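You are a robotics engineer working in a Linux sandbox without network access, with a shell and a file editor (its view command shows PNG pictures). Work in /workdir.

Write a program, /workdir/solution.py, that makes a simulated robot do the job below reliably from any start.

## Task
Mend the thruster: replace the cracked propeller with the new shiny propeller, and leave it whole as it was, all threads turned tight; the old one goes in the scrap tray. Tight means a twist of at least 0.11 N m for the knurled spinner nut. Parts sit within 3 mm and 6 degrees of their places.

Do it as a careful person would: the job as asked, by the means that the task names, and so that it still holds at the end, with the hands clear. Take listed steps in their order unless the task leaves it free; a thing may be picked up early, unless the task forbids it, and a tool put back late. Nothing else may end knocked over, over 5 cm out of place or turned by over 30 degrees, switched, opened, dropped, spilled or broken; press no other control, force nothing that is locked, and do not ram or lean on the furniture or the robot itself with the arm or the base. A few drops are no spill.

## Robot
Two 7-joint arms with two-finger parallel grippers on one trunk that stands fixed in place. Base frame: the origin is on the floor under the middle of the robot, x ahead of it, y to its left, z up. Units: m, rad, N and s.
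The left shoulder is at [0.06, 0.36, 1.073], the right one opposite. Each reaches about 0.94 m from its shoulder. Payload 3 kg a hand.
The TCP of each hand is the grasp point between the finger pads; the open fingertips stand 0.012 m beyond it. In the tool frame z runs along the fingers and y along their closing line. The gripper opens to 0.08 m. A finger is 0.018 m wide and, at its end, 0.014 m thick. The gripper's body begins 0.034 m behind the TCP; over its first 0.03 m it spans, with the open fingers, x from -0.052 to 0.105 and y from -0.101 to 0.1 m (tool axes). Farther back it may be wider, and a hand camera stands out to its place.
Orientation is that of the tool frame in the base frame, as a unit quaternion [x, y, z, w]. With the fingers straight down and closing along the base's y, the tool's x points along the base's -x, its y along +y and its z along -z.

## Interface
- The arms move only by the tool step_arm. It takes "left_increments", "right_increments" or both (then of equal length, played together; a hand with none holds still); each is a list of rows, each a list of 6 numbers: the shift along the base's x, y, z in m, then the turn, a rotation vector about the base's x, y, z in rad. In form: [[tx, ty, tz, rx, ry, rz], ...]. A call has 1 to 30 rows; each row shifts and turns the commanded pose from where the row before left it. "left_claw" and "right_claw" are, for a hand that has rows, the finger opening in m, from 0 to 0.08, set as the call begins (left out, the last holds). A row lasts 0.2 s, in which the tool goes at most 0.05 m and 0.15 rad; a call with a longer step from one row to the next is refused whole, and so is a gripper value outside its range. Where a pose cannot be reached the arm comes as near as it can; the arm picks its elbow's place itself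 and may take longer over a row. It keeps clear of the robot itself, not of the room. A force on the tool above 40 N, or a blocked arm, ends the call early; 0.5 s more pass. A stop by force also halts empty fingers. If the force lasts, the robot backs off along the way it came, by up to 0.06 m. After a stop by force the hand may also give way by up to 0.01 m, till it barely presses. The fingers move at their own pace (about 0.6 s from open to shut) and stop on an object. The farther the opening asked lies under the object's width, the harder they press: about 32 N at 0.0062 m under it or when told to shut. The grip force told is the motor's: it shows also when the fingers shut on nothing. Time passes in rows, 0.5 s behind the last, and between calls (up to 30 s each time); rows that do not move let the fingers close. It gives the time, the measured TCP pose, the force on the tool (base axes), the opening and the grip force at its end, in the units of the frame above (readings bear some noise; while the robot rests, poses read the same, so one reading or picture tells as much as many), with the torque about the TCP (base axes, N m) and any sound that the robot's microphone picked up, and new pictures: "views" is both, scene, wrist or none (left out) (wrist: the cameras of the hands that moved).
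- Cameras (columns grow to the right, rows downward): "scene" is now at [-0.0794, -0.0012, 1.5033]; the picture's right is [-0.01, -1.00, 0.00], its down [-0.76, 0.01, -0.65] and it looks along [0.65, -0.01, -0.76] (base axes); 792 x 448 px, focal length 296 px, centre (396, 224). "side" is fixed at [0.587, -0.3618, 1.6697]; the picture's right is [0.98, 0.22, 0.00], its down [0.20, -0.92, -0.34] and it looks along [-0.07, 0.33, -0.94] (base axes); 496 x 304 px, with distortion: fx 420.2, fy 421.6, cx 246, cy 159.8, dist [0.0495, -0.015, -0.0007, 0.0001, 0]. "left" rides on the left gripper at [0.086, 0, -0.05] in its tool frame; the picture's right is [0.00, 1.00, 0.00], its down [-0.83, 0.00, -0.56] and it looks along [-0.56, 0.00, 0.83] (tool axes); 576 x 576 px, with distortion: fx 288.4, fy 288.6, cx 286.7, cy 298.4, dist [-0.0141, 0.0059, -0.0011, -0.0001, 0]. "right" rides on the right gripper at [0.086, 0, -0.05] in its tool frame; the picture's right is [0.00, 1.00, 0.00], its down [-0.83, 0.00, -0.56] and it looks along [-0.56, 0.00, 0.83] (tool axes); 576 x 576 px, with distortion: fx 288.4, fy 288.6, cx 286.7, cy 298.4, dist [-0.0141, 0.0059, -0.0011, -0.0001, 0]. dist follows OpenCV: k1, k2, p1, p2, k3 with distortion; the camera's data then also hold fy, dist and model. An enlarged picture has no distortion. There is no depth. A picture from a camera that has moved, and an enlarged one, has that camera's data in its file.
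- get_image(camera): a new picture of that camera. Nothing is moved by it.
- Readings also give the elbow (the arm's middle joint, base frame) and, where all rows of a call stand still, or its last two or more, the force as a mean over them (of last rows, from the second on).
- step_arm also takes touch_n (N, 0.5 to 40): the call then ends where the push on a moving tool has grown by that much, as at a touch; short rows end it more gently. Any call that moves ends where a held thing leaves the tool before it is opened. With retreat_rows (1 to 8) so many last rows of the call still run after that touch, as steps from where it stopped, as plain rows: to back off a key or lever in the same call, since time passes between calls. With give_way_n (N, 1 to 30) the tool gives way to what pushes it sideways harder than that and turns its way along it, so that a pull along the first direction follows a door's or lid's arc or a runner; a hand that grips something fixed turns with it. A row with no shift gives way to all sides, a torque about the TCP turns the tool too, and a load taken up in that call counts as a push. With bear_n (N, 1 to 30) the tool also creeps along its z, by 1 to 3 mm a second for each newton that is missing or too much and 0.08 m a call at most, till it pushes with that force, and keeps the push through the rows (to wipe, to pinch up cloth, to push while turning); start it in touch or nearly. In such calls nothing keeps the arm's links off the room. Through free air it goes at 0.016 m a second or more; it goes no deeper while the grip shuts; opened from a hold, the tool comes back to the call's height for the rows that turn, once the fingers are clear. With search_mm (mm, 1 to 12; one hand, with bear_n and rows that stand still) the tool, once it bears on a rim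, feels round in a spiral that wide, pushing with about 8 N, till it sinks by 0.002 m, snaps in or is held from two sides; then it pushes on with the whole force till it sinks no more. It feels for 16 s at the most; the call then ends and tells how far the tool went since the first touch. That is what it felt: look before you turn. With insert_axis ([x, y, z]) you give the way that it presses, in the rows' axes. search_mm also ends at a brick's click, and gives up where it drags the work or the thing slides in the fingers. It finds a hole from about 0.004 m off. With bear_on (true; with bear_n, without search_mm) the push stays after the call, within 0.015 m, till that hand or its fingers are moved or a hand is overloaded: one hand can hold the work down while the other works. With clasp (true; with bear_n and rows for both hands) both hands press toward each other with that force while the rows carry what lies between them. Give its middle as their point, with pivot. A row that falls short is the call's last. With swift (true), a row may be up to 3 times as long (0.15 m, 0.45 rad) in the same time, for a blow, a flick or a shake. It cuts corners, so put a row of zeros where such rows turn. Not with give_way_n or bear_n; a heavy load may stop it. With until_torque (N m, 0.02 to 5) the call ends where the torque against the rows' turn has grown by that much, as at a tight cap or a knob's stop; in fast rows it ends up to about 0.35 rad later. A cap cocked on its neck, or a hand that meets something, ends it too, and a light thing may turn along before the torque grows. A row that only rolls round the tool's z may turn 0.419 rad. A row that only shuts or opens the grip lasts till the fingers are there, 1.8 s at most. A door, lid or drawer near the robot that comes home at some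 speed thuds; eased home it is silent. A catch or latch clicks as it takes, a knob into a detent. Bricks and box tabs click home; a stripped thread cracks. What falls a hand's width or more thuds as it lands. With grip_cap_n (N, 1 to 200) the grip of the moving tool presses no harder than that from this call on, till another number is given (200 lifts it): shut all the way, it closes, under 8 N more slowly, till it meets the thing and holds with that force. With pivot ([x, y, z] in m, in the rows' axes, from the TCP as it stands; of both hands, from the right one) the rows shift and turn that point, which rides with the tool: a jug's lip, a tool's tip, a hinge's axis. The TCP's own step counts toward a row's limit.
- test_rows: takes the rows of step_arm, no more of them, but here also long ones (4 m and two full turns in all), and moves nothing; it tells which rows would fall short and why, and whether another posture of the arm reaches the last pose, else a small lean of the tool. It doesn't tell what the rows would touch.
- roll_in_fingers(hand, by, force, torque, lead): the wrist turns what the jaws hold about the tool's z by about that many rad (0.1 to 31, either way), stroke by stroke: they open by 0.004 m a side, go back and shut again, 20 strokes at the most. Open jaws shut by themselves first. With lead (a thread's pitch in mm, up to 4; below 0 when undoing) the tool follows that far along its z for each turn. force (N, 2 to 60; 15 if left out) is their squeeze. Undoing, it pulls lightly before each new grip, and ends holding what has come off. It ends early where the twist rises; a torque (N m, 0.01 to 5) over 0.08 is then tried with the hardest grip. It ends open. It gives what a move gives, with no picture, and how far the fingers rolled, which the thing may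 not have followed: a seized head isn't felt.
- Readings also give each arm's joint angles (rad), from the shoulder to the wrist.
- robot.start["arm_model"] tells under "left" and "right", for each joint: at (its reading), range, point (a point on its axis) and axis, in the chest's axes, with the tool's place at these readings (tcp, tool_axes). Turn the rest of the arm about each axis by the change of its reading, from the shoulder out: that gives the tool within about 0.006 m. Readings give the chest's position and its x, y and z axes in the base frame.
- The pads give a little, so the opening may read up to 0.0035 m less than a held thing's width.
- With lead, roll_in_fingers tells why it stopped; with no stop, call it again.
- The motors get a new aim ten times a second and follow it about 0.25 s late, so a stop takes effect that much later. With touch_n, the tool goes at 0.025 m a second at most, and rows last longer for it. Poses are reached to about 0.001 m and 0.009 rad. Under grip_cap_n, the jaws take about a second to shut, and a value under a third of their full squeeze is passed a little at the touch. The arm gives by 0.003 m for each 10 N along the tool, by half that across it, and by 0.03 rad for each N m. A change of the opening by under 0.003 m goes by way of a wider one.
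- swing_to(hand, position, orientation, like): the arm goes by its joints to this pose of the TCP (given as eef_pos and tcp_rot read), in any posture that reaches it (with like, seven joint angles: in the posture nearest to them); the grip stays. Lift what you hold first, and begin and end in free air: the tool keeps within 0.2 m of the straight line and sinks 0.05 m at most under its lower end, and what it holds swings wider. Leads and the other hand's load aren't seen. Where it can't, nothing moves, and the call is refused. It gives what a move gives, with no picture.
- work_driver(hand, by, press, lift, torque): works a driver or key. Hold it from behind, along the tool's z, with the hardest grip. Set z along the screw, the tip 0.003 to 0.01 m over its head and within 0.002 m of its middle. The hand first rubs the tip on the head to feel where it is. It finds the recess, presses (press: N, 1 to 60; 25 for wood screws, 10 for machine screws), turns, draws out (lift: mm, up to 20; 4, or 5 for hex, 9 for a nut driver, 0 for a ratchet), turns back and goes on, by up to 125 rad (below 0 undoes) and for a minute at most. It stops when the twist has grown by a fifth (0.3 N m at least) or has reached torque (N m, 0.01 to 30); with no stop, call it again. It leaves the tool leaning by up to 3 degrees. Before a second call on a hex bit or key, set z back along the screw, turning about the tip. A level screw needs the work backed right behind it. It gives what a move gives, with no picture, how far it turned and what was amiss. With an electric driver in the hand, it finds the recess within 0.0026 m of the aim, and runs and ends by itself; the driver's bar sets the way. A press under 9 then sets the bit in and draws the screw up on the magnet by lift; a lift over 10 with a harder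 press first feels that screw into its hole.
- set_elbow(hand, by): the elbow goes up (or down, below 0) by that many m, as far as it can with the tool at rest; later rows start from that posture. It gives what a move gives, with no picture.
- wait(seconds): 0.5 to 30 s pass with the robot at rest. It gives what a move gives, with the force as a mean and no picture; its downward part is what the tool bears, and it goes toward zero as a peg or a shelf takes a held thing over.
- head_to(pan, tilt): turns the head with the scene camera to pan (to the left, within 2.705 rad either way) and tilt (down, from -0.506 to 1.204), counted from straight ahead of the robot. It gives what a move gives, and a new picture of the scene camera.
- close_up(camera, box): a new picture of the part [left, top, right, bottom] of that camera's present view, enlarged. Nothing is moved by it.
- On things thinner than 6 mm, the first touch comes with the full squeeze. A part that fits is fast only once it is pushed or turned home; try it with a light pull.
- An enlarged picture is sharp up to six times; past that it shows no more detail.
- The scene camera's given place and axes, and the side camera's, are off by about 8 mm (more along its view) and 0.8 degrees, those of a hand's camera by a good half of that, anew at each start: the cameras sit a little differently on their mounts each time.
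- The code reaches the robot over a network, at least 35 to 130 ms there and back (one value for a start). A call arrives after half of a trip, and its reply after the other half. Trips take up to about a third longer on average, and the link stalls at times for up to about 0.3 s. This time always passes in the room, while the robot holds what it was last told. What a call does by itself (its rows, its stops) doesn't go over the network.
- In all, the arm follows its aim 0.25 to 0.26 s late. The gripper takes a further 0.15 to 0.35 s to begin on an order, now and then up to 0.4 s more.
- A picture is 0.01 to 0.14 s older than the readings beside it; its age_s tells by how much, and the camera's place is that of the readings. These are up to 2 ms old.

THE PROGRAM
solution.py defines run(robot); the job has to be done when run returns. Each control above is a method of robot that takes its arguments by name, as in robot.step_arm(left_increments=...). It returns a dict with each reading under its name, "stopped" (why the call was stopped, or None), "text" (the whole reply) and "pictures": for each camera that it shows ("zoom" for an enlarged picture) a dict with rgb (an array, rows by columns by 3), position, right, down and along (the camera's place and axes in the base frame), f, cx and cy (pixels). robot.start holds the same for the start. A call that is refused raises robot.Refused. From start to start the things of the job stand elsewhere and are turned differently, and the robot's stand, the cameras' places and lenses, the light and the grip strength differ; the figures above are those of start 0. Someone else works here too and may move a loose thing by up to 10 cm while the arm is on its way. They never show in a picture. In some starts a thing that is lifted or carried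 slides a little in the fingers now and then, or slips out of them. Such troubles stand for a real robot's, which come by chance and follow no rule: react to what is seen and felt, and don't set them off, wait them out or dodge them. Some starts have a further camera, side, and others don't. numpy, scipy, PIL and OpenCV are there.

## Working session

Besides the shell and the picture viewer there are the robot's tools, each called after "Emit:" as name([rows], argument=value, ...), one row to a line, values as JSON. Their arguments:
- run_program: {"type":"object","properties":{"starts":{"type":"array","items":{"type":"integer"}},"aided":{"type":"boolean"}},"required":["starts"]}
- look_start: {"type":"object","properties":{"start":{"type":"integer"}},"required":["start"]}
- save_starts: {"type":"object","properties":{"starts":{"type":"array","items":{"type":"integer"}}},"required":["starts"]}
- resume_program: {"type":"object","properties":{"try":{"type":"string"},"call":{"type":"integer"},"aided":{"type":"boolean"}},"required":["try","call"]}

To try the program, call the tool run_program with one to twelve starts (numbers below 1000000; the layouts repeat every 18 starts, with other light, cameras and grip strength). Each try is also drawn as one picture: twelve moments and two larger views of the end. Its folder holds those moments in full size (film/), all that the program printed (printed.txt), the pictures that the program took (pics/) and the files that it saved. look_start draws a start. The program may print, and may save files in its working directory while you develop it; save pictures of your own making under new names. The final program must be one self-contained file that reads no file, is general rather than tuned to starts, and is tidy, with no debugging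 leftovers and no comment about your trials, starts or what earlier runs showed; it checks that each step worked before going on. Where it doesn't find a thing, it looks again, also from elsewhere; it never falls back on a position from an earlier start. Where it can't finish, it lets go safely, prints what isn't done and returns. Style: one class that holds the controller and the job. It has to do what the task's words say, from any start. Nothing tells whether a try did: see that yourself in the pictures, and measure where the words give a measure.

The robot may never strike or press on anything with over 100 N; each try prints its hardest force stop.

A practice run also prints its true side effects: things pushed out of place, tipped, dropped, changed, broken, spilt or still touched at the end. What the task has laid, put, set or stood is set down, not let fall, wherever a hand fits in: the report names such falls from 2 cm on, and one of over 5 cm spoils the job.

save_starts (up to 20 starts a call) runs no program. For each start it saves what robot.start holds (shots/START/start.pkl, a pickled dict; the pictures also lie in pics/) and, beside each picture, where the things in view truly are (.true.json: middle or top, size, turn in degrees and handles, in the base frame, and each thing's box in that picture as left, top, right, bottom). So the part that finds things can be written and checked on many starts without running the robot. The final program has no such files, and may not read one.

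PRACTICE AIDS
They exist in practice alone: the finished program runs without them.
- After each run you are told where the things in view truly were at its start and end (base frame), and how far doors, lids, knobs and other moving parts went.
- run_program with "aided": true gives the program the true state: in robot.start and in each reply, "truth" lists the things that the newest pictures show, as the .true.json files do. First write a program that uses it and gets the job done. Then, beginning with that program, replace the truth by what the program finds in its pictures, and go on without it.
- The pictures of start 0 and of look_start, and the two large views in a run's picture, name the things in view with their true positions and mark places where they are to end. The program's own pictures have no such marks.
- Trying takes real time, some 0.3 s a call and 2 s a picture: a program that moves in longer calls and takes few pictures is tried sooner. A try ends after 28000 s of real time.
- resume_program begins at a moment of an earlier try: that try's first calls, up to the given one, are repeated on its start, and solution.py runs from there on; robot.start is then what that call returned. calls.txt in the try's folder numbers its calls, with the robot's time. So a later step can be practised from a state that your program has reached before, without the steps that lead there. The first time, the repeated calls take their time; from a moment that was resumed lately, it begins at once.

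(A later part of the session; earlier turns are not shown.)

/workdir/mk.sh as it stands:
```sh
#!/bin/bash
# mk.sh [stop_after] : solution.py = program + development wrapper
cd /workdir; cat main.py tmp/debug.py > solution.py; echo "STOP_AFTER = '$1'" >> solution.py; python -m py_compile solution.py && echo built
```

```bash
cd /workdir && sed -n 800,1140p main.py; cat tmp/debug.py
```

```text
            for lean in np.radians(np.arange(-50, 51, 5)):
                axes = self.attitude(yaw, lean)
                askew = np.arccos(np.clip(-axes[:, 2] @ axis, -1, 1))
                options.append((10 * askew, self.grip_pose(name, pose, axes), yaw, lean))
        return self.best_hand_pose(options, name)

    def approach(self, name, pose):
        """Bring the open fingers round the part; False if it is no longer where it was seen."""
        position, yaw, lean = self.plan_grip(name, pose)
        axes = self.attitude(yaw, lean)
        above = position - 0.03 * axes[:, 2]
        self.travel(above, yaw, lean, max(TRAVEL_HEIGHT, above[2] - self.table), GRIP_WIDTH[name] + 0.02)
        self.go(above, pace=0.025)
        for depth in (0.0, None):
            self.pause(1.0)
            if not self.on_thruster(name, pose):
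                score, seen = self.fit(name, [self.look_at(name, pose)], pose, (0.005, 0, 0, 0.1), 0.005)
                if score < GOOD_FIT - 0.1 or self.apart(seen[0], pose[0]) > 0.004:
                    return False
                self.poses[name] = pose = seen
                position = self.grip_pose(name, pose, axes)
            if depth is not None and self.move(position, pace=0.006, touch_n=6) \
                    and np.linalg.norm(self.aim - position) > 0.003:
                raise RuntimeError(f"the fingers met something beside the {LABEL[name]}")
        self.move(position, yaw, lean)
        self.settle()
        return True

    def pick(self, name, pose):
        """Grip a part and note how it sits in the hand."""
        for _ in range(4):
            if self.approach(name, pose):
                break
            self.back_off()
            self.pause(2.0)
            pose = self.find(name)
        else:
            raise RuntimeError(f"the {LABEL[name]} does not stay put")
        self.grasp(name)
        self.note_grip(self.poses[name])

    def note_grip(self, pose):
        """Note the held part's pose in the tool frame; the pads have centred it between them."""
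        position, axes = self.tool()
        offset, turned = (pose[0] - position) @ axes, axes.T @ pose[1]
        offset[1] = -turned[1, 2] * GRIP_HEIGHT[self.held]
        self.in_hand = offset, turned

    def held_pose(self):
        position, axes = self.tool()
        return position + axes @ self.in_hand[0], axes @ self.in_hand[1]

    def check_grip(self):
        """Look how the held part sits now, since it may have slid."""
        self.pause(0.5)
        name, (position, axes) = self.held, self.held_pose()
        views = [self.look_at(name, (position, axes))]
        score, seen = max((self.fit(name, views, (position - UP * slide, axes), (0.0001, 0.004, 0.03, 0.1))
                           for slide in (0.0, 0.007)), key=lambda result: result[0])
        moved = np.linalg.norm(seen[0] - position) > 0.003 or Rotation.from_matrix(seen[1] @ axes.T).magnitude() > 0.06
        if score > GOOD_FIT and moved:
            self.note_grip(seen)
        return self.held_pose()

    def hang(self):
        """How far the held part reaches under the TCP."""
        return self.tool()[0][2] - self.points(self.held, self.held_pose())[:, 2].min()

    def plan_placing(self, place, height, yaw=None):
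        """Hand pose that stands the held part there as upright as it can, turned to yaw if one is given."""
        name, (offset, held_axes) = self.held, self.in_hand
        turns, unturned = np.arange(-36, 37) * TURN / 36, self.yaw
        if yaw is not None:
            turns, unturned = np.arange(-6, 7) * SYMMETRY[name], yaw - self.heading(FINGERS_DOWN @ held_axes[:, 0])
        level = np.arctan2(held_axes[0, 2], -held_axes[2, 2])
        level = self.wrap(level) if abs(level) > 0.04 else 0.0
        options = []
        for lean in [np.clip(level, -0.9, 0.9), *np.radians(np.arange(-50, 51, 5))]:
            axes = self.attitude(0.0, lean)
            depth = self.points(name, (axes @ offset, axes @ held_axes))[:, 2].min()
            for turn in turns:
                position = place * FLAT - self.attitude(unturned + turn, lean) @ offset * FLAT
                cost = 10 * abs(lean - level) + 0.4 * (name == "guard") * abs(self.wrap(turn))
                options.append((cost, position + UP * (self.table + height - depth), unturned + turn, lean))
        return self.best_hand_pose(options, name)

    def carry(self, place, height, yaw=None):
        """Take the held part over everything to above this place; gives the hand pose that sets it there."""
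        position, hand_yaw, lean = self.plan_placing(place, height, yaw)
        obstacles = self.obstacles()
        way = np.linspace(self.aim, position, 12)[:, None]
        below = obstacles[self.apart(obstacles, way).min(axis=0) < RADIUS[self.held] + 0.012]
        top = below[:, 2].max(initial=self.table) - self.table
        self.travel(position, hand_yaw, lean, top + self.hang() + 0.014)
        self.check_grip()
        return self.plan_placing(place, height, yaw)

    def set_down(self, place, height=0.0):
        """Carry the held part there, lower it till it touches and let go."""
        name = self.held
        position, yaw, lean = self.carry(place, height)
        self.go(position * FLAT + UP * self.aim[2], yaw, lean)
        touched = self.move(position - UP * 0.006, pace=0.005, touch_n=3)
        if not touched or abs(self.aim[2] - position[2]) > 0.003:
            lowest = self.points(name, self.check_grip())[:, 2].min()
            if lowest > self.table + height + 0.005:
                raise RuntimeError(f"the {LABEL[name]} did not come down on its place")
        self.poses[name] = self.held_pose()
        self.release(name)
        self.back_off()

    def fetch(self, name):
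        """Take a part in hand along its axis; one that has tipped or is hard to get at is first stood elsewhere."""
        for _ in range(4):
            pose = self.poses[name]
            self.pick(name, pose if self.on_thruster(name, pose) else self.find(name))
            if self.in_hand[1][2, 2] < -np.cos(0.08):
                return
            self.set_down(self.free_spot(name))
        raise RuntimeError(f"the {LABEL[name]} cannot be stood upright")

    def hold_over_shaft(self, name, height, yaw=None):
        """Hold the part straight above the shaft; gives the TCP's position with the part at this height."""
        position, hand_yaw, lean = self.carry(self.axis, height, yaw)
        if abs(lean) > 0.12 or abs(self.in_hand[1][1, 2]) > 0.06:
            raise RuntimeError(f"the {LABEL[name]} has tilted in the fingers")
        self.go(position * FLAT + UP * self.aim[2], hand_yaw, lean)
        self.settle()
        return position

    def thread_on(self, name, height, yaw=None):
        """Lower the held part over the shaft's tip till it rests at this height."""
        for _ in range(3):
            position = self.hold_over_shaft(name, height, yaw)
            over_tip = position + UP * (SHAFT_TIP - height)
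            self.go(over_tip + UP * 0.004, pace=0.01)
            self.settle()
            self.move(position - UP * 0.004, pace=0.003, touch_n=5)
            if self.aim[2] > position[2] + 0.002:
                self.step([np.zeros(6)] * 3, bear_n=8, search_mm=4)
                self.take_pose_as_aim()
            pose = self.check_grip()
            if pose[0][2] < self.table + height + 0.002:
                return
            self.go(over_tip + UP * 0.01, pace=0.01)
        raise RuntimeError(f"the {LABEL[name]} does not go onto the shaft")

    # ------------------------------------------------------------------ the nut

    def regrip_nut(self, yaw, height):
        """Take a fresh grip on the nut, whose foot is so high over the table."""
        self.release("nut")
        self.poses["nut"] = self.upright(self.axis, height)
        position = self.grip_pose("nut", self.poses["nut"], FINGERS_DOWN)
        if np.linalg.norm(position - self.aim) > 0.004 or self.lean:
            self.move(position, lean=0.0, pace=0.01, touch_n=8)
        self.move(position, yaw, turn=0.4)
        self.settle()
        self.grasp("nut")
        self.note_grip(self.poses["nut"])
        self.feel_axis()

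    def feel_axis(self):
        """Shut on the nut, the fingers are centred on the shaft along their closing line."""
        position, axes = self.tool()
        closing = axes[:, 1] * FLAT
        self.axis = self.axis + 0.6 * closing * ((position + PAD_DEPTH * axes[:, 2] - self.axis) @ closing)

    def turn_nut(self, yaw, turn=0.3, **options):
        """Turn the gripped nut, following its thread; gives the stop and the height that it gained."""
        start = self.yaw
        stopped = self.move(self.aim + UP * THREAD_PITCH * (yaw - start) / TURN, yaw, turn=turn, **options)
        self.feel_axis()
        return stopped, THREAD_PITCH * (self.yaw - start) / TURN

    def unscrew_nut(self):
        """Undo the nut stroke by stroke, till a light pull lifts it."""
        low, high = self.yaw_range(self.axis)
        height = max(SEAT["nut"], self.poses["nut"][0][2] - self.table)
        self.travel(self.axis, opening=GRIP_WIDTH["nut"] + 0.015)
        for stroke in range(16):
            self.regrip_nut(low + 0.1 * (stroke % 2), height)
            _, gained = self.turn_nut(high)
            height = min(height + gained, SEAT["nut"] + THREAD_LENGTH)
            if height > SEAT["nut"] + THREAD_LENGTH / 2:
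                self.note_grip(self.upright(self.axis, height))
                rest = self.aim
                if not self.move(rest + UP * 0.005, pace=0.0025, touch_n=5):
                    return
                self.move(rest)
        raise RuntimeError("the nut does not come off")

    def screw_nut(self, height):
        """Run the nut down from this height over the table and tighten it."""
        low, high = self.yaw_range(self.axis)
        for _ in range(14):
            self.regrip_nut(high, height)
            stopped, gained = self.turn_nut(low, until_torque=0.1)
            height += gained
            if stopped or height < SEAT["nut"]:
                height = max(self.nut_height(), SEAT["nut"])
                if height < SEAT["nut"] + 0.0015 and self.tighten_nut(high):
                    return
        raise RuntimeError("the nut does not run down its thread")

    def nut_height(self):
        """How high over the table the nut's foot is seen on the shaft."""
        self.release("nut")
        self.pause(0.5)
        pose = self.poses["nut"]
        score, seen = self.fit("nut", [self.look_at("nut", pose)], pose, (0.0002, 0.004, 0, 0))
        if score < GOOD_FIT - 0.1:
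            self.poses["nut"] = self.upright(self.axis, 0.0)
            raise RuntimeError("the nut is not on the shaft")
        return seen[0][2] - self.table

    def tighten_nut(self, yaw):
        """Turn on by small steps till the twist is felt over several of them."""
        self.regrip_nut(yaw, SEAT["nut"])
        twists = []
        for _ in range(36):
            self.turn_nut(self.yaw - 0.06)
            twists.append(self.read("moment")[2])
            if sum(twists[-5:]) / 5 > FIRM_TWIST:
                return True
        return np.mean(twists[-16:]) > TIGHT_TWIST

    # ------------------------------------------------------------------ the job

    def take_off(self, name):
        """Take a part off the thruster and stand it on the table."""
        pose = self.poses[name]
        if name == "nut" and self.on_thruster(name, pose):
            self.unscrew_nut()
        else:
            self.fetch(name)
        self.set_down(self.free_spot(name))

    def scrap_old_propeller(self):
        self.find("tray")
        if "new" not in self.first_yaw:
            self.travel(self.axis)
            self.pause(0.5)
            views = [self.look_at("old", self.poses["old"])]
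            _, pose = max((self.fit("old", views, self.upright(self.axis, SEAT["old"], yaw), (0.0003, 0, 0, 0.3))
                           for yaw in np.arange(6) * TURN / 18), key=lambda result: result[0])
            self.poses["old"], self.first_yaw["new"] = pose, self.heading(pose[1][:, 0])
        self.fetch("old")
        self.set_down(self.poses["tray"][0], TRAY_FLOOR)
        if not self.is_scrapped():
            raise RuntimeError("the cracked propeller is not in the tray")

    def is_scrapped(self):
        tray, old = self.find("tray"), self.find("old")
        offset = (old[0] - tray[0]) @ tray[1]
        return abs(offset[:2]).max() < 0.025 and self.points("old", old)[:, 2].min() < self.table + 0.01

    def fit_new_propeller(self):
        self.fetch("new")
        self.thread_on("new", SEAT["new"], self.first_yaw["new"])
        self.poses["new"] = self.held_pose()
        self.release("new")
        self.back_off()

    def refit_nut(self):
        if not self.on_thruster("nut", self.poses["nut"]):
            self.fetch("nut")
            self.thread_on("nut", SEAT["nut"] + THREAD_LENGTH)
            self.poses["nut"] = self.upright(self.axis, SEAT["nut"] + THREAD_LENGTH)
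        self.screw_nut(self.poses["nut"][0][2] - self.table)
        self.poses["nut"] = self.upright(self.axis, SEAT["nut"])
        self.release("nut")
        self.back_off()

    def refit_guard(self):
        self.fetch("guard")
        position = self.hold_over_shaft("guard", SEAT["guard"], self.first_yaw["guard"])
        self.move(position - UP * 0.008, pace=0.004, touch_n=10)
        pose = self.check_grip()
        if pose[0][2] > self.table + SEAT["guard"] + 0.004:
            raise RuntimeError("the guard does not go onto its seat")
        self.poses["guard"] = pose
        self.release("guard")
        self.back_off()
        if abs(self.feel_knob(12) - HEIGHT["guard"] - SEAT["guard"] - self.table) > 0.001:
            raise RuntimeError("the guard is not home")

    def let_go(self):
        """Stand whatever is held on the table, or else lower it where it is, and take the hand back."""
        for last_resort in (False, False, True):
            if self.held and not self.on_thruster(self.held, self.held_pose()):
                try:
                    if last_resort:
                        self.move(self.aim * FLAT + UP * self.table, pace=0.005, touch_n=3)
                    else:
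                        self.set_down(self.free_spot(self.held))
                except (RuntimeError, self.robot.Refused) as trouble:
                    print(f"Trouble while letting go: {trouble}")
        if self.held:
            self.poses[self.held] = self.held_pose()
            self.release(self.held)
        self.back_off()

    def attempt(self, step):
        for _ in range(5):
            try:
                step()
                return True
            except (RuntimeError, self.robot.Refused) as trouble:
                print(f"Trouble: {trouble}")
                if self.axis is None:
                    return False
                self.let_go()
        return False

    def run(self):
        steps = [
            ("find the thruster", self.survey),
            ("take off the guard", lambda: self.take_off("guard")),
            ("take off the nut", lambda: self.take_off("nut")),
            ("put the cracked propeller in the scrap tray", self.scrap_old_propeller),
            ("fit the new propeller", self.fit_new_propeller),
            ("screw the nut on tight", self.refit_nut),
            ("snap the guard back on", self.refit_guard),
        ]
        for index, (_, step) in enumerate(steps):
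            if not self.attempt(step):
                print("Not done: " + "; ".join(words for words, _ in steps[index:]))
                break
        else:
            print("The thruster is mended.")
        if self.axis is not None:
            self.move(self.aim * FLAT + UP * (self.table + SURVEY_HEIGHT), opening=0.08)


def run(robot):
    ThrusterRepair(robot).run()


# ---- development wrapper ----
import pickle, time, traceback
_Base = ThrusterRepair
np.set_printoptions(suppress=True, linewidth=200)
class ThrusterRepair(_Base):
    def __init__(s, robot):
        s.f = open('log.txt', 'w'); s.T = {}; s.fits = []; s.nv = 0; s.depth = 0; s.views = []
        super().__init__(robot); s.truth(robot.start)
    def say(s, *a): print('%6.1f' % s.reading['time'], *a, file=s.f, flush=True)
    def truth(s, o):
        for t in o.get('truth', []):
            if 'centre' in t:
                k = [n for w, n in (('shiny', 'new'), ('cracked', 'old'), ('nut', 'nut'), ('guard', 'guard'), ('tray', 'tray'), ('leaflet', 'leaflet')) if w in t['name']]
                if k: s.T[k[0]] = t
    def tr(s, name, pose):
        t = s.T.get(name)
        if not t or pose is None: return ''
        c = s.middle(name, pose); e = c - t['centre']
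        if name in ('old', 'new'): e = e + _Base.rotation(UP * np.radians(t['yaw'])) @ [0.006, 0, 0]
        return 'err %s dyaw %.0f ttilt %s' % (np.round(e * 1000, 1), np.degrees(s.wrap(s.heading(pose[1][:, 0]) - np.radians(t['yaw']), SYMMETRY[name] or 1e-9)), t['tilt'])
    def ps(s, pose): return 'None' if not pose else '%s tilt %.0f yaw %.0f' % (np.round(pose[0], 4), np.degrees(s.tilt(pose)), np.degrees(s.heading(pose[1][:, 0])))
    def step(s, rows, opening=None, **o):
        r = super().step(rows, opening, **o); s.truth(s.reading); t = s.reading['text'].split('\n')
        ex = [l[:60] for l in t if l.startswith('heard') or 'short' in l or 'search' in l or 'felt' in l or 'sank' in l]
        if 'search_mm' in o: ex = [l[:200] for l in t if not l.startswith(('left', 'right', 'chest', 'head ', 'time', 'truth'))][:3]
        d = np.sum(rows, 0)
        s.say(' m%d' % len(rows), s.read('eef_pos'), 'y%.0f' % np.degrees(s.heading(s.tool()[1][:, 1]) - TURN / 4), 'F', np.round(s.read('contact_force')).astype(int), 'M', s.read('moment')[2], 'w', s.read('gripper_width'), {k: v for k, v in o.items() if 'incr' not in k and 'claw' not in k} or '', (r or '')[r.find(':') + 2:][:48] if r else '', ex or '')
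        return r
    def look(s, *a, **k):
        v = super().look(*a, **k); v['id'] = s.nv; s.nv += 1; s.views.append(v); return v
    def note(s, tag, name, views, r):
        s.say(tag, name, [v.get('id') for v in views], '%.2f' % r[0], s.ps(r[1]), s.tr(name, r[1]))
        s.fits.append((tag, name, [v.get('id') for v in views], r[0], r[1], s.mount.copy(), s.T.get(name)))
    def fit(s, name, views, *a, **k):
        r = super().fit(name, views, *a, **k)
        if not s.depth: s.note('FIT', name, views, r)
        if k.get('calibrate'): s.say('MOUNT', np.round(s.mount * 1000, 1))
        return r
    def nested(s, fn, tag, name, views, *a):
        s.depth += 1; t = time.process_time(); r = fn(name, views, *a); s.depth -= 1
        s.note(tag + '(%.0fs)' % (time.process_time() - t), name, views, r); return r
    def fit_upright(s, *a): return s.nested(super().fit_upright, 'UPR', *a)
    def fit_tipped(s, *a): return s.nested(super().fit_tipped, 'TIP', *a)
    def free_spot(s, name):
        p = super().free_spot(name); s.say('SPOT', name, np.round(p, 3)); return p
    def regrip_nut(s, yaw, h):
        super().regrip_nut(yaw, h); s.say('AXIS', np.round(s.axis[:2], 4), 'h %.4f' % h, s.T.get('nut', {}).get('centre', ''), s.T.get('nut', {}).get('yaw', ''))
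    def note_grip(s, pose):
        super().note_grip(pose)
        if s.held != 'nut' or not s.on_thruster('nut', pose): s.say('GRIP', s.held, np.round(s.in_hand[0] * 1000, 1), np.round(s.in_hand[1][:, 2], 2))
    def tighten_nut(s, yaw):
        s.tw = []; r = super().tighten_nut(yaw); s.say('TIGHT', r, ' '.join('%d' % (100 * t) for t in s.tw), 'grip', s.read('grasp_force')); return r
    def turn_nut(s, *a, **k):
        r = super().turn_nut(*a, **k)
        if hasattr(s, 'tw'): s.tw.append(s.read('moment')[2])
        return r
    def attempt(s, step):
        s.say('STEP', getattr(step, '__name__', ''), 'table', s.table, 'axis', s.axis)
        def w():
            try: step()
            except Exception as e: s.say('TROUBLE', e); raise
        r = super().attempt(w)
        return r and not (STOP_AFTER and step.__name__ == STOP_AFTER)
    def run(s):
        try: super().run()
        except Exception: print(traceback.format_exc()[-700:])
        V = [dict({k: x for k, x in v.items() if k not in ('rgb', 'masks')}, png=cv2.imencode('.png', v['rgb'])[1].tobytes()) for v in s.views]
        pickle.dump(dict(views=V, fits=s.fits, state={k: getattr(s, k) for k in ('first_yaw', 'yaw', 'table', 'axis', 'cells', 'table_top', 'leaflet', 'poses', 'mount', 'hand')}, T=s.T), open('dump.pkl', 'wb'))
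```

```bash
cd /workdir && ./mk.sh
```

```text
built
```

Emit:
run_program(starts=[5,10,12,14,18,19,20,21,22,23,24,25], aided=true)

```text
start 5: the program ran to its end; ended at 432 s after 317 calls; force stops 0; side effects: none; picture: runs/020_start5/film.png
truly, at the start (base frame, m): shiny propeller middle [0.636, -0.273, 0.753], turned -148.0 degrees; knurled spinner nut middle [0.566, -0.071, 0.825], turned -45.0 degrees; duct guard middle [0.566, -0.071, 0.823], turned -45.0 degrees; cracked propeller middle [0.57, -0.075, 0.801], turned -45.0 degrees; scrap tray top [0.415, -0.046, 0.744], turned -16.0 degrees; thruster leaflet middle [0.68, 0.063, 0.873], turned -46.0 degrees; scrap tray middle [0.415, -0.046, 0.752], turned -16.0 degrees
truly, at the end (base frame, m): shiny propeller middle [0.56, -0.072, 0.801], turned -167.0 degrees; knurled spinner nut middle [0.566, -0.071, 0.825], turned -124.0 degrees; duct guard middle [0.566, -0.071, 0.823], turned -45.0 degrees; cracked propeller middle [0.418, -0.049, 0.757], turned -49.0 degrees; scrap tray top [0.415, -0.046, 0.744], turned -16.0 degrees; thruster leaflet middle [0.68, 0.063, 0.873], turned -46.0 degrees; scrap tray middle [0.415, -0.046, 0.752], turned -16.0 degrees
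The thruster is mended.

start 10: the program ran to its end; ended at 519 s after 393 calls; force stops 0; side effects: none; picture: runs/020_start10/film.png
truly, at the start (base frame, m): shiny propeller middle [0.79, -0.147, 0.753], turned 0.0 degrees; knurled spinner nut middle [0.636, 0.0, 0.825], turned -45.0 degrees; duct guard middle [0.636, 0.0, 0.823], turned -45.0 degrees; cracked propeller middle [0.641, -0.004, 0.801], turned -45.0 degrees; scrap tray top [0.487, 0.065, 0.744], turned -55.0 degrees; thruster leaflet middle [0.768, 0.114, 0.873], turned -45.0 degrees; scrap tray middle [0.487, 0.065, 0.752], turned -55.0 degrees
truly, at the end (base frame, m): shiny propeller middle [0.638, 0.005, 0.801], turned 75.0 degrees; knurled spinner nut middle [0.636, 0.0, 0.825], turned -170.0 degrees; duct guard middle [0.636, 0.0, 0.823], turned -46.0 degrees; cracked propeller middle [0.493, 0.058, 0.757], turned -52.0 degrees; scrap tray top [0.487, 0.065, 0.744], turned -55.0 degrees; thruster leaflet middle [0.768, 0.114, 0.873], turned -45.0 degrees; scrap tray middle [0.487, 0.065, 0.752], turned -55.0 degrees
Trouble: the cracked propeller slipped out of the fingers
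The thruster is mended.

start 12: the program ran to its end; ended at 503 s after 367 calls; force stops 0; side effects: none; picture: runs/020_start12/film.png
truly, at the start (base frame, m): shiny propeller middle [0.631, -0.134, 0.753], turned -126.0 degrees; knurled spinner nut middle [0.636, 0.0, 0.825], turned -45.0 degrees; duct guard middle [0.636, 0.0, 0.823], turned -45.0 degrees; cracked propeller middle [0.641, -0.004, 0.801], turned -45.0 degrees; scrap tray top [0.465, 0.065, 0.744], turned -30.0 degrees; thruster leaflet middle [0.776, 0.1, 0.873], turned -47.0 degrees; scrap tray middle [0.465, 0.065, 0.752], turned -30.0 degrees
truly, at the end (base frame, m): shiny propeller middle [0.641, -0.004, 0.801], turned -45.0 degrees; knurled spinner nut middle [0.636, 0.0, 0.825], turned -92.0 degrees; duct guard middle [0.636, 0.0, 0.823], turned -45.0 degrees; cracked propeller middle [0.47, 0.063, 0.757], turned -20.0 degrees; scrap tray top [0.465, 0.065, 0.744], turned -30.0 degrees; thruster leaflet middle [0.776, 0.1, 0.873], turned -47.0 degrees; scrap tray middle [0.465, 0.065, 0.752], turned -30.0 degrees
Trouble: the cracked propeller slipped out of the fingers
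The thruster is mended.

start 14: the program ran to its end; ended at 456 s after 341 calls; force stops 0; side effects: none; picture: runs/020_start14/film.png
truly, at the start (base frame, m): shiny propeller middle [0.702, -0.117, 0.753], turned -85.0 degrees; knurled spinner nut middle [0.672, 0.035, 0.825], turned -45.0 degrees; duct guard middle [0.672, 0.035, 0.823], turned -45.0 degrees; cracked propeller middle [0.676, 0.031, 0.801], turned -45.0 degrees; scrap tray top [0.523, 0.083, 0.744], turned -12.0 degrees; scrap tray middle [0.523, 0.083, 0.752], turned -12.0 degrees; thruster leaflet middle [0.779, 0.168, 0.873], turned -42.0 degrees
truly, at the end (base frame, m): shiny propeller middle [0.676, 0.031, 0.801], turned -45.0 degrees; knurled spinner nut middle [0.672, 0.035, 0.825], turned -147.0 degrees; duct guard middle [0.672, 0.035, 0.823], turned -45.0 degrees; cracked propeller middle [0.527, 0.081, 0.757], turned -35.0 degrees; scrap tray top [0.523, 0.083, 0.744], turned -12.0 degrees; thruster leaflet middle [0.779, 0.168, 0.873], turned -42.0 degrees; scrap tray middle [0.523, 0.083, 0.752], turned -12.0 degrees
The thruster is mended.

start 18: the program ran to its end; ended at 353 s after 257 calls; force stops 0; side effects: none; picture: runs/020_start18/film.png
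truly, at the start (base frame, m): shiny propeller middle [0.722, -0.217, 0.753], turned 78.0 degrees; knurled spinner nut middle [0.636, 0.0, 0.825], turned -45.0 degrees; duct guard middle [0.636, 0.0, 0.823], turned -45.0 degrees; cracked propeller middle [0.641, -0.004, 0.801], turned -45.0 degrees; scrap tray top [0.462, 0.014, 0.744], turned -35.0 degrees; thruster leaflet middle [0.747, 0.131, 0.873], turned -43.0 degrees; scrap tray middle [0.462, 0.014, 0.752], turned -35.0 degrees
truly, at the end (base frame, m): shiny propeller middle [0.638, 0.005, 0.801], turned 75.0 degrees; knurled spinner nut middle [0.755, -0.146, 0.751], turned -120.0 degrees; duct guard middle [0.691, -0.14, 0.782], turned -46.0 degrees; cracked propeller middle [0.467, 0.009, 0.757], turned -47.0 degrees; scrap tray top [0.463, 0.015, 0.744], turned -35.0 degrees; thruster leaflet middle [0.747, 0.131, 0.873], turned -43.0 degrees
Trouble: the fingers met something beside the nut
Trouble: the fingers met something beside the nut
Trouble: the fingers met something beside the nut
Trouble: the fingers met something beside the nut
Trouble: the fingers met something beside the nut
Not done: screw the nut on tight; snap the guard back on

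start 19: the program ran to its end; ended at 465 s after 357 calls; force stops 0; side effects: none; picture: runs/020_start19/film.png
truly, at the start (base frame, m): shiny propeller middle [0.716, -0.241, 0.753], turned 150.0 degrees; knurled spinner nut middle [0.566, -0.071, 0.825], turned -45.0 degrees; duct guard middle [0.566, -0.071, 0.823], turned -45.0 degrees; cracked propeller middle [0.57, -0.075, 0.801], turned -45.0 degrees; scrap tray top [0.421, -0.027, 0.744], turned -16.0 degrees; scrap tray middle [0.421, -0.027, 0.752], turned -16.0 degrees; thruster leaflet middle [0.679, 0.067, 0.873], turned -46.0 degrees
truly, at the end (base frame, m): shiny propeller middle [0.56, -0.073, 0.801], turned -161.0 degrees; knurled spinner nut middle [0.566, -0.071, 0.825], turned -54.0 degrees; duct guard middle [0.566, -0.071, 0.823], turned -45.0 degrees; cracked propeller middle [0.425, -0.032, 0.757], turned -47.0 degrees; scrap tray top [0.421, -0.027, 0.744], turned -16.0 degrees; thruster leaflet middle [0.679, 0.067, 0.873], turned -46.0 degrees; scrap tray middle [0.421, -0.027, 0.752], turned -16.0 degrees
Trouble: the new propeller slipped out of the fingers
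The thruster is mended.

start 20: the program ran to its end; ended at 508 s after 359 calls; force stops 0; side effects: none; picture: runs/020_start20/film.png
truly, at the start (base frame, m): shiny propeller middle [0.713, -0.246, 0.753], turned 89.0 degrees; knurled spinner nut middle [0.672, -0.035, 0.825], turned -45.0 degrees; duct guard middle [0.672, -0.035, 0.823], turned -45.0 degrees; cracked propeller middle [0.676, -0.039, 0.801], turned -45.0 degrees; scrap tray top [0.525, 0.059, 0.744], turned -53.0 degrees; scrap tray middle [0.525, 0.059, 0.752], turned -53.0 degrees; thruster leaflet middle [0.803, 0.078, 0.873], turned -46.0 degrees
truly, at the end (base frame, m): shiny propeller middle [0.673, -0.029, 0.801], turned 75.0 degrees; knurled spinner nut middle [0.672, -0.035, 0.825], turned -145.0 degrees; duct guard middle [0.672, -0.035, 0.823], turned -45.0 degrees; cracked propeller middle [0.529, 0.056, 0.757], turned -45.0 degrees; scrap tray top [0.525, 0.06, 0.744], turned -53.0 degrees; thruster leaflet middle [0.803, 0.078, 0.873], turned -46.0 degrees; scrap tray middle [0.525, 0.06, 0.752], turned -53.0 degrees
The thruster is mended.

start 21: the program ran to its end; ended at 449 s after 347 calls; force stops 0; side effects: none; picture: runs/020_start21/film.png
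truly, at the start (base frame, m): shiny propeller middle [0.742, -0.102, 0.753], turned -133.0 degrees; knurled spinner nut middle [0.636, 0.0, 0.825], turned -45.0 degrees; duct guard middle [0.636, 0.0, 0.823], turned -45.0 degrees; cracked propeller middle [0.641, -0.004, 0.801], turned -45.0 degrees; scrap tray top [0.512, 0.104, 0.744], turned -66.0 degrees; thruster leaflet middle [0.759, 0.123, 0.873], turned -45.0 degrees; scrap tray middle [0.512, 0.104, 0.752], turned -66.0 degrees
truly, at the end (base frame, m): shiny propeller middle [0.631, -0.002, 0.801], turned -165.0 degrees; knurled spinner nut middle [0.636, 0.0, 0.825], turned -88.0 degrees; duct guard middle [0.636, 0.0, 0.823], turned -45.0 degrees; cracked propeller middle [0.517, 0.099, 0.757], turned -49.0 degrees; scrap tray top [0.512, 0.105, 0.744], turned -66.0 degrees; thruster leaflet middle [0.759, 0.123, 0.873], turned -45.0 degrees; scrap tray middle [0.512, 0.105, 0.752], turned -66.0 degrees
The thruster is mended.

start 22: the program ran to its end; ended at 450 s after 338 calls; force stops 0; side effects: none; picture: runs/020_start22/film.png
truly, at the start (base frame, m): shiny propeller middle [0.687, -0.192, 0.753], turned -89.0 degrees; knurled spinner nut middle [0.672, -0.035, 0.825], turned -45.0 degrees; duct guard middle [0.672, -0.035, 0.823], turned -45.0 degrees; cracked propeller middle [0.676, -0.039, 0.801], turned -45.0 degrees; scrap tray top [0.54, 0.051, 0.744], turned -37.0 degrees; thruster leaflet middle [0.795, 0.088, 0.873], turned -45.0 degrees; scrap tray middle [0.54, 0.051, 0.752], turned -37.0 degrees
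truly, at the end (base frame, m): shiny propeller middle [0.676, -0.039, 0.801], turned -44.0 degrees; knurled spinner nut middle [0.672, -0.035, 0.825], turned -151.0 degrees; duct guard middle [0.672, -0.035, 0.823], turned -45.0 degrees; cracked propeller middle [0.544, 0.047, 0.757], turned -45.0 degrees; scrap tray top [0.541, 0.051, 0.744], turned -37.0 degrees; thruster leaflet middle [0.795, 0.088, 0.873], turned -45.0 degrees; scrap tray middle [0.541, 0.051, 0.752], turned -37.0 degrees
The thruster is mended.

start 23: the program ran to its end; ended at 367 s after 272 calls; force stops 0; side effects: none; picture: runs/020_start23/film.png
truly, at the start (base frame, m): shiny propeller middle [0.636, -0.273, 0.753], turned -148.0 degrees; knurled spinner nut middle [0.566, -0.071, 0.825], turned -45.0 degrees; duct guard middle [0.566, -0.071, 0.823], turned -45.0 degrees; cracked propeller middle [0.57, -0.075, 0.801], turned -45.0 degrees; scrap tray top [0.415, -0.046, 0.744], turned -16.0 degrees; thruster leaflet middle [0.68, 0.063, 0.873], turned -46.0 degrees; scrap tray middle [0.415, -0.046, 0.752], turned -16.0 degrees
truly, at the end (base frame, m): shiny propeller middle [0.736, -0.283, 0.759], turned -149.0 degrees; knurled spinner nut middle [0.654, -0.183, 0.751], turned -86.0 degrees; duct guard middle [0.529, -0.199, 0.782], turned -45.0 degrees; cracked propeller middle [0.418, -0.05, 0.757], turned -46.0 degrees; scrap tray top [0.415, -0.046, 0.744], turned -16.0 degrees; thruster leaflet middle [0.68, 0.063, 0.873], turned -46.0 degrees
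Trouble: the new propeller slipped out of the fingers
Trouble: the new propeller slipped out of the fingers
Trouble: the arm did not arrive: fell short
Trouble: the fingers missed the new propeller
Trouble: the fingers met something beside the new propeller
Not done: fit the new propeller; screw the nut on tight; snap the guard back on

start 24: the program ran to its end; ended at 457 s after 337 calls; force stops 0; side effects: none; picture: runs/020_start24/film.png
truly, at the start (base frame, m): shiny propeller middle [0.582, -0.11, 0.753], turned -25.0 degrees; knurled spinner nut middle [0.636, 0.0, 0.825], turned -45.0 degrees; duct guard middle [0.636, 0.0, 0.823], turned -45.0 degrees; cracked propeller middle [0.641, -0.004, 0.801], turned -45.0 degrees; scrap tray top [0.485, 0.049, 0.744], turned -50.0 degrees; thruster leaflet middle [0.76, 0.12, 0.873], turned -46.0 degrees
truly, at the end (base frame, m): shiny propeller middle [0.64, -0.004, 0.801], turned -46.0 degrees; knurled spinner nut middle [0.636, 0.0, 0.825], turned -151.0 degrees; duct guard middle [0.636, 0.0, 0.823], turned -45.0 degrees; cracked propeller middle [0.488, 0.046, 0.757], turned -35.0 degrees; scrap tray top [0.485, 0.049, 0.744], turned -50.0 degrees; thruster leaflet middle [0.76, 0.12, 0.873], turned -46.0 degrees; scrap tray middle [0.485, 0.049, 0.752], turned -50.0 degrees
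The thruster is mended.

start 25: the program ran to its end; ended at 427 s after 305 calls; force stops 0; side effects: none; picture: runs/020_start25/film.png
truly, at the start (base frame, m): shiny propeller middle [0.714, -0.106, 0.753], turned 92.0 degrees; knurled spinner nut middle [0.636, 0.0, 0.825], turned -45.0 degrees; duct guard middle [0.636, 0.0, 0.823], turned -45.0 degrees; cracked propeller middle [0.641, -0.004, 0.801], turned -45.0 degrees; scrap tray top [0.5, 0.082, 0.744], turned -23.0 degrees; thruster leaflet middle [0.739, 0.138, 0.873], turned -43.0 degrees; scrap tray middle [0.5, 0.082, 0.752], turned -23.0 degrees
truly, at the end (base frame, m): shiny propeller middle [0.638, 0.005, 0.801], turned 75.0 degrees; knurled spinner nut middle [0.71, -0.187, 0.751], turned -129.0 degrees; duct guard middle [0.583, -0.126, 0.782], turned -45.0 degrees; cracked propeller middle [0.504, 0.079, 0.757], turned -35.0 degrees; scrap tray top [0.5, 0.083, 0.744], turned -23.0 degrees; thruster leaflet middle [0.739, 0.138, 0.873], turned -43.0 degrees; scrap tray middle [0.5, 0.083, 0.752], turned -23.0 degrees
Trouble: the nut slipped out of the fingers
Trouble: the arm did not arrive: fell short
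Trouble: the arm did not arrive: fell short
Trouble: the arm did not arrive: fell short
Trouble: the arm did not arrive: fell short
Not done: screw the nut on tight; snap the guard back on
```

```bash
cd /workdir; for s in 18; do awk '/STEP refit_nut/{p=1} p' runs/020_start$s/log.txt | cut -c1-200 | head -60; done; grep -v " m[0-9]" runs/020_start18/log.txt | grep -i "nut" | grep -v AXIS | head -20
```

```text
 258.5 STEP refit_nut table 0.7404 axis [0.63651122 0.00003747 0.        ]
 259.5  m2 [0.6366 0.0002 0.8889] y-262 F [0 0 1] M 0.01 w 0.0325   
 261.1  m5 [ 0.7552 -0.1462  0.8907] y-262 F [-1  0  0] M -0.02 w 0.0795   
 264.6  m9 [ 0.7547 -0.1467  0.8899] y28 F [0 0 0] M 0.05 w 0.0795   
 266.0 UPR(0s) nut [25, 26] 1.00 [ 0.7554 -0.1464  0.7407] tilt 1 yaw -0 err [ 0.3 -0.5  0.7] dyaw 0 ttilt 0
 267.5  m1 [ 0.7557 -0.1471  0.89  ] y30 F [-1  0  0] M 0.0 w 0.0425   
 269.1  m5 [ 0.7552 -0.1462  0.784 ] y30 F [0 0 1] M 0.0 w 0.0425   
 270.6 FIT nut [27] 0.73 [ 0.7562 -0.1465  0.7404] tilt 0 yaw -0 err [ 1.2 -0.5  0.4] dyaw 0 ttilt 0
 272.6  m6 [ 0.7561 -0.1466  0.7535] y30 F [0 1 0] M 0.03 w 0.0425 {'touch_n': 6}  
 274.1 FIT nut [28] 0.48 [ 0.7566 -0.1462  0.7404] tilt 0 yaw -0 err [ 1.6 -0.2  0.4] dyaw 0 ttilt 0
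 275.3  m2 [ 0.7557 -0.1467  0.7881] y30 F [0 0 0] M 0.05 w 0.0425   
 279.6  m6 [ 0.7553 -0.1468  0.8891] y30 F [ 0 -1 -1] M -0.01 w 0.0425   
 280.8  m1 [ 0.7554 -0.1467  0.8897] y30 F [0 0 1] M 0.01 w 0.0794   
 284.5  m9 [ 0.7552 -0.1467  0.8896] y-261 F [0 0 0] M 0.01 w 0.0794   
 285.6 UPR(0s) nut [29, 30] 1.00 [ 0.7554 -0.1469  0.7421] tilt 1 yaw -0 err [ 0.3 -1.   2.1] dyaw -0 ttilt 0
 288.0  m8 [ 0.755  -0.1465  0.8899] y40 F [0 0 0] M 0.02 w 0.0426   
 289.6  m5 [ 0.7551 -0.1473  0.7851] y40 F [0 0 5] M 0.02 w 0.0426   
 291.2 FIT nut [31] 1.00 [ 0.7561 -0.1463  0.7404] tilt 0 yaw -0 err [ 1.1 -0.3  0.4] dyaw -0 ttilt 0
 292.4  m6 [ 0.7552 -0.1474  0.785 ] y40 F [ 0 -1  1] M 0.04 w 0.0427 {'touch_n': 6} the force on the tool changed by as much as was  
 292.4 TROUBLE the fingers met something beside the nut
 293.4  m2 [ 0.7546 -0.1468  0.8191] y40 F [ 0  0 -1] M -0.03 w 0.0427   
 294.8  m4 [ 0.7542 -0.1481  0.8895] y40 F [0 0 0] M 0.0 w 0.0427   
 296.1  m1 [ 0.7555 -0.146   0.8903] y40 F [0 0 0] M 0.02 w 0.0792   
 299.8  m9 [ 0.7558 -0.1458  0.8906] y-251 F [0 0 0] M 0.01 w 0.0792   
 300.8 UPR(0s) nut [32, 33] 1.00 [ 0.7555 -0.1466  0.7412] tilt 1 yaw -0 err [ 0.5 -0.7  1.2] dyaw -0 ttilt 0
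 302.2  m3 [ 0.7547 -0.1462  0.8905] y-230 F [ 0  0 -1] M -0.02 w 0.0427   
 303.8  m5 [ 0.7548 -0.1457  0.7854] y-230 F [-1 -1  2] M 0.0 w 0.0427   
 305.4 FIT nut [34] 0.99 [ 0.7551 -0.1462  0.7404] tilt 0 yaw -0 err [ 0.1 -0.2  0.4] dyaw -0 ttilt 0
 306.6  m6 [ 0.7548 -0.1455  0.7853] y-230 F [-1  0  1] M -0.03 w 0.0425 {'touch_n': 6} the force on the tool changed by as much as was  
 306.6 TROUBLE the fingers met something beside the nut
 307.6  m2 [ 0.7547 -0.1465  0.8204] y-230 F [ 0 -1  0] M 0.01 w 0.0425   
 309.0  m4 [ 0.7549 -0.1469  0.8887] y-230 F [0 0 0] M 0.01 w 0.0425   
 310.2  m1 [ 0.7554 -0.1466  0.8894] y-230 F [0 2 1] M 0.01 w 0.0795   
 313.8  m9 [ 0.7553 -0.146   0.8902] y61 F [1 1 0] M 0.0 w 0.0795   
 314.9 UPR(0s) nut [35, 36] 1.00 [ 0.7554 -0.1466  0.7412] tilt 1 yaw -0 err [ 0.3 -0.8  1.2] dyaw -0 ttilt 0
 316.3  m3 [ 0.7556 -0.1475  0.89  ] y39 F [0 0 0] M 0.01 w 0.0425   
 317.9  m5 [ 0.7561 -0.1469  0.7849] y40 F [0 0 5] M -0.02 w 0.0425   
 319.5 FIT nut [37] 1.00 [ 0.7559 -0.1462  0.7404] tilt 0 yaw -0 err [ 0.9 -0.2  0.4] dyaw -0 ttilt 0
 320.8  m6 [ 0.7565 -0.1464  0.7849] y40 F [0 1 2] M -0.01 w 0.043 {'touch_n': 6} the force on the tool changed by as much as was  
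 320.8 TROUBLE the fingers met something beside the nut
 321.7  m2 [ 0.7556 -0.1469  0.8199] y40 F [-1 -1  1] M -0.02 w 0.0427   
 323.1  m4 [ 0.7558 -0.1463  0.8904] y40 F [ 0  1 -1] M -0.01 w 0.0427   
 324.5  m1 [ 0.7558 -0.1463  0.8907] y40 F [1 0 0] M 0.0 w 0.0798   
 328.1  m9 [ 0.755  -0.1472  0.8899] y-251 F [0 0 0] M -0.02 w 0.0798   
 329.2 UPR(0s) nut [38, 39] 1.00 [ 0.7553 -0.1466  0.7411] tilt 1 yaw -0 err [ 0.3 -0.7  1.1] dyaw 0 ttilt 0
 331.1  m3 [ 0.7539 -0.147   0.8903] y-230 F [0 0 1] M -0.01 w 0.0428   
 332.7  m5 [ 0.755  -0.1477  0.7851] y-230 F [0 0 3] M -0.04 w 0.0426   
 334.3 FIT nut [40] 0.99 [ 0.7553 -0.1461  0.7404] tilt 0 yaw -0 err [ 0.3 -0.1  0.4] dyaw 0 ttilt 0
 335.5  m6 [ 0.7543 -0.1474  0.7851] y-230 F [0 0 1] M -0.03 w 0.0425 {'touch_n': 6} the force on the tool changed by as much as was  
 335.5 TROUBLE the fingers met something beside the nut
 336.5  m2 [ 0.7543 -0.147   0.8199] y-230 F [1 0 0] M -0.01 w 0.0425   
 337.9  m4 [ 0.7542 -0.1472  0.8902] y-230 F [ 0 -1  0] M 0.01 w 0.0425   
 339.2  m1 [ 0.7557 -0.146   0.8901] y-230 F [0 0 0] M 0.01 w 0.0796   
 342.8  m9 [ 0.7552 -0.1456  0.8903] y61 F [-1  0  0] M 0.01 w 0.0796   
 343.9 UPR(0s) nut [41, 42] 1.00 [ 0.7556 -0.1466  0.7413] tilt 2 yaw -0 err [ 0.3 -0.9  1.3] dyaw -0 ttilt 0
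 345.3  m3 [ 0.7561 -0.1456  0.8904] y40 F [ 1 -1  0] M 0.0 w 0.0425   
 346.9  m5 [ 0.7558 -0.1468  0.7851] y40 F [1 1 3] M -0.02 w 0.0423   
 348.5 FIT nut [43] 1.00 [ 0.7559 -0.1464  0.7404] tilt 0 yaw -0 err [ 0.9 -0.4  0.4] dyaw -0 ttilt 0
 349.6  m6 [ 0.7559 -0.1465  0.7851] y40 F [1 1 0] M -0.03 w 0.0426 {'touch_n': 6} the force on the tool changed by as much as was  
 349.6 TROUBLE the fingers met something beside the nut
 160.6 SPOT nut [ 0.755 -0.146  0.   ]
 165.5 FIT nut [10] 1.00 [ 0.7555 -0.1464  0.8379] tilt 1 yaw -90 err [ 0.4 -0.3  0.9] dyaw -0 ttilt 0
 165.5 FIT nut [10] 1.00 [ 0.7555 -0.1464  0.8379] tilt 1 yaw -90 err [ 0.3 -0.3  0.9] dyaw -0 ttilt 0
 258.5 STEP refit_nut table 0.7404 axis [0.63651122 0.00003747 0.        ]
 266.0 UPR(0s) nut [25, 26] 1.00 [ 0.7554 -0.1464  0.7407] tilt 1 yaw -0 err [ 0.3 -0.5  0.7] dyaw 0 ttilt 0
 270.6 FIT nut [27] 0.73 [ 0.7562 -0.1465  0.7404] tilt 0 yaw -0 err [ 1.2 -0.5  0.4] dyaw 0 ttilt 0
 274.1 FIT nut [28] 0.48 [ 0.7566 -0.1462  0.7404] tilt 0 yaw -0 err [ 1.6 -0.2  0.4] dyaw 0 ttilt 0
 285.6 UPR(0s) nut [29, 30] 1.00 [ 0.7554 -0.1469  0.7421] tilt 1 yaw -0 err [ 0.3 -1.   2.1] dyaw -0 ttilt 0
 291.2 FIT nut [31] 1.00 [ 0.7561 -0.1463  0.7404] tilt 0 yaw -0 err [ 1.1 -0.3  0.4] dyaw -0 ttilt 0
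 292.4 TROUBLE the fingers met something beside the nut
 300.8 UPR(0s) nut [32, 33] 1.00 [ 0.7555 -0.1466  0.7412] tilt 1 yaw -0 err [ 0.5 -0.7  1.2] dyaw -0 ttilt 0
 305.4 FIT nut [34] 0.99 [ 0.7551 -0.1462  0.7404] tilt 0 yaw -0 err [ 0.1 -0.2  0.4] dyaw -0 ttilt 0
 306.6 TROUBLE the fingers met something beside the nut
 314.9 UPR(0s) nut [35, 36] 1.00 [ 0.7554 -0.1466  0.7412] tilt 1 yaw -0 err [ 0.3 -0.8  1.2] dyaw -0 ttilt 0
 319.5 FIT nut [37] 1.00 [ 0.7559 -0.1462  0.7404] tilt 0 yaw -0 err [ 0.9 -0.2  0.4] dyaw -0 ttilt 0
 320.8 TROUBLE the fingers met something beside the nut
 329.2 UPR(0s) nut [38, 39] 1.00 [ 0.7553 -0.1466  0.7411] tilt 1 yaw -0 err [ 0.3 -0.7  1.1] dyaw 0 ttilt 0
 334.3 FIT nut [40] 0.99 [ 0.7553 -0.1461  0.7404] tilt 0 yaw -0 err [ 0.3 -0.1  0.4] dyaw 0 ttilt 0
 335.5 TROUBLE the fingers met something beside the nut
 343.9 UPR(0s) nut [41, 42] 1.00 [ 0.7556 -0.1466  0.7413] tilt 2 yaw -0 err [ 0.3 -0.9  1.3] dyaw -0 ttilt 0
```

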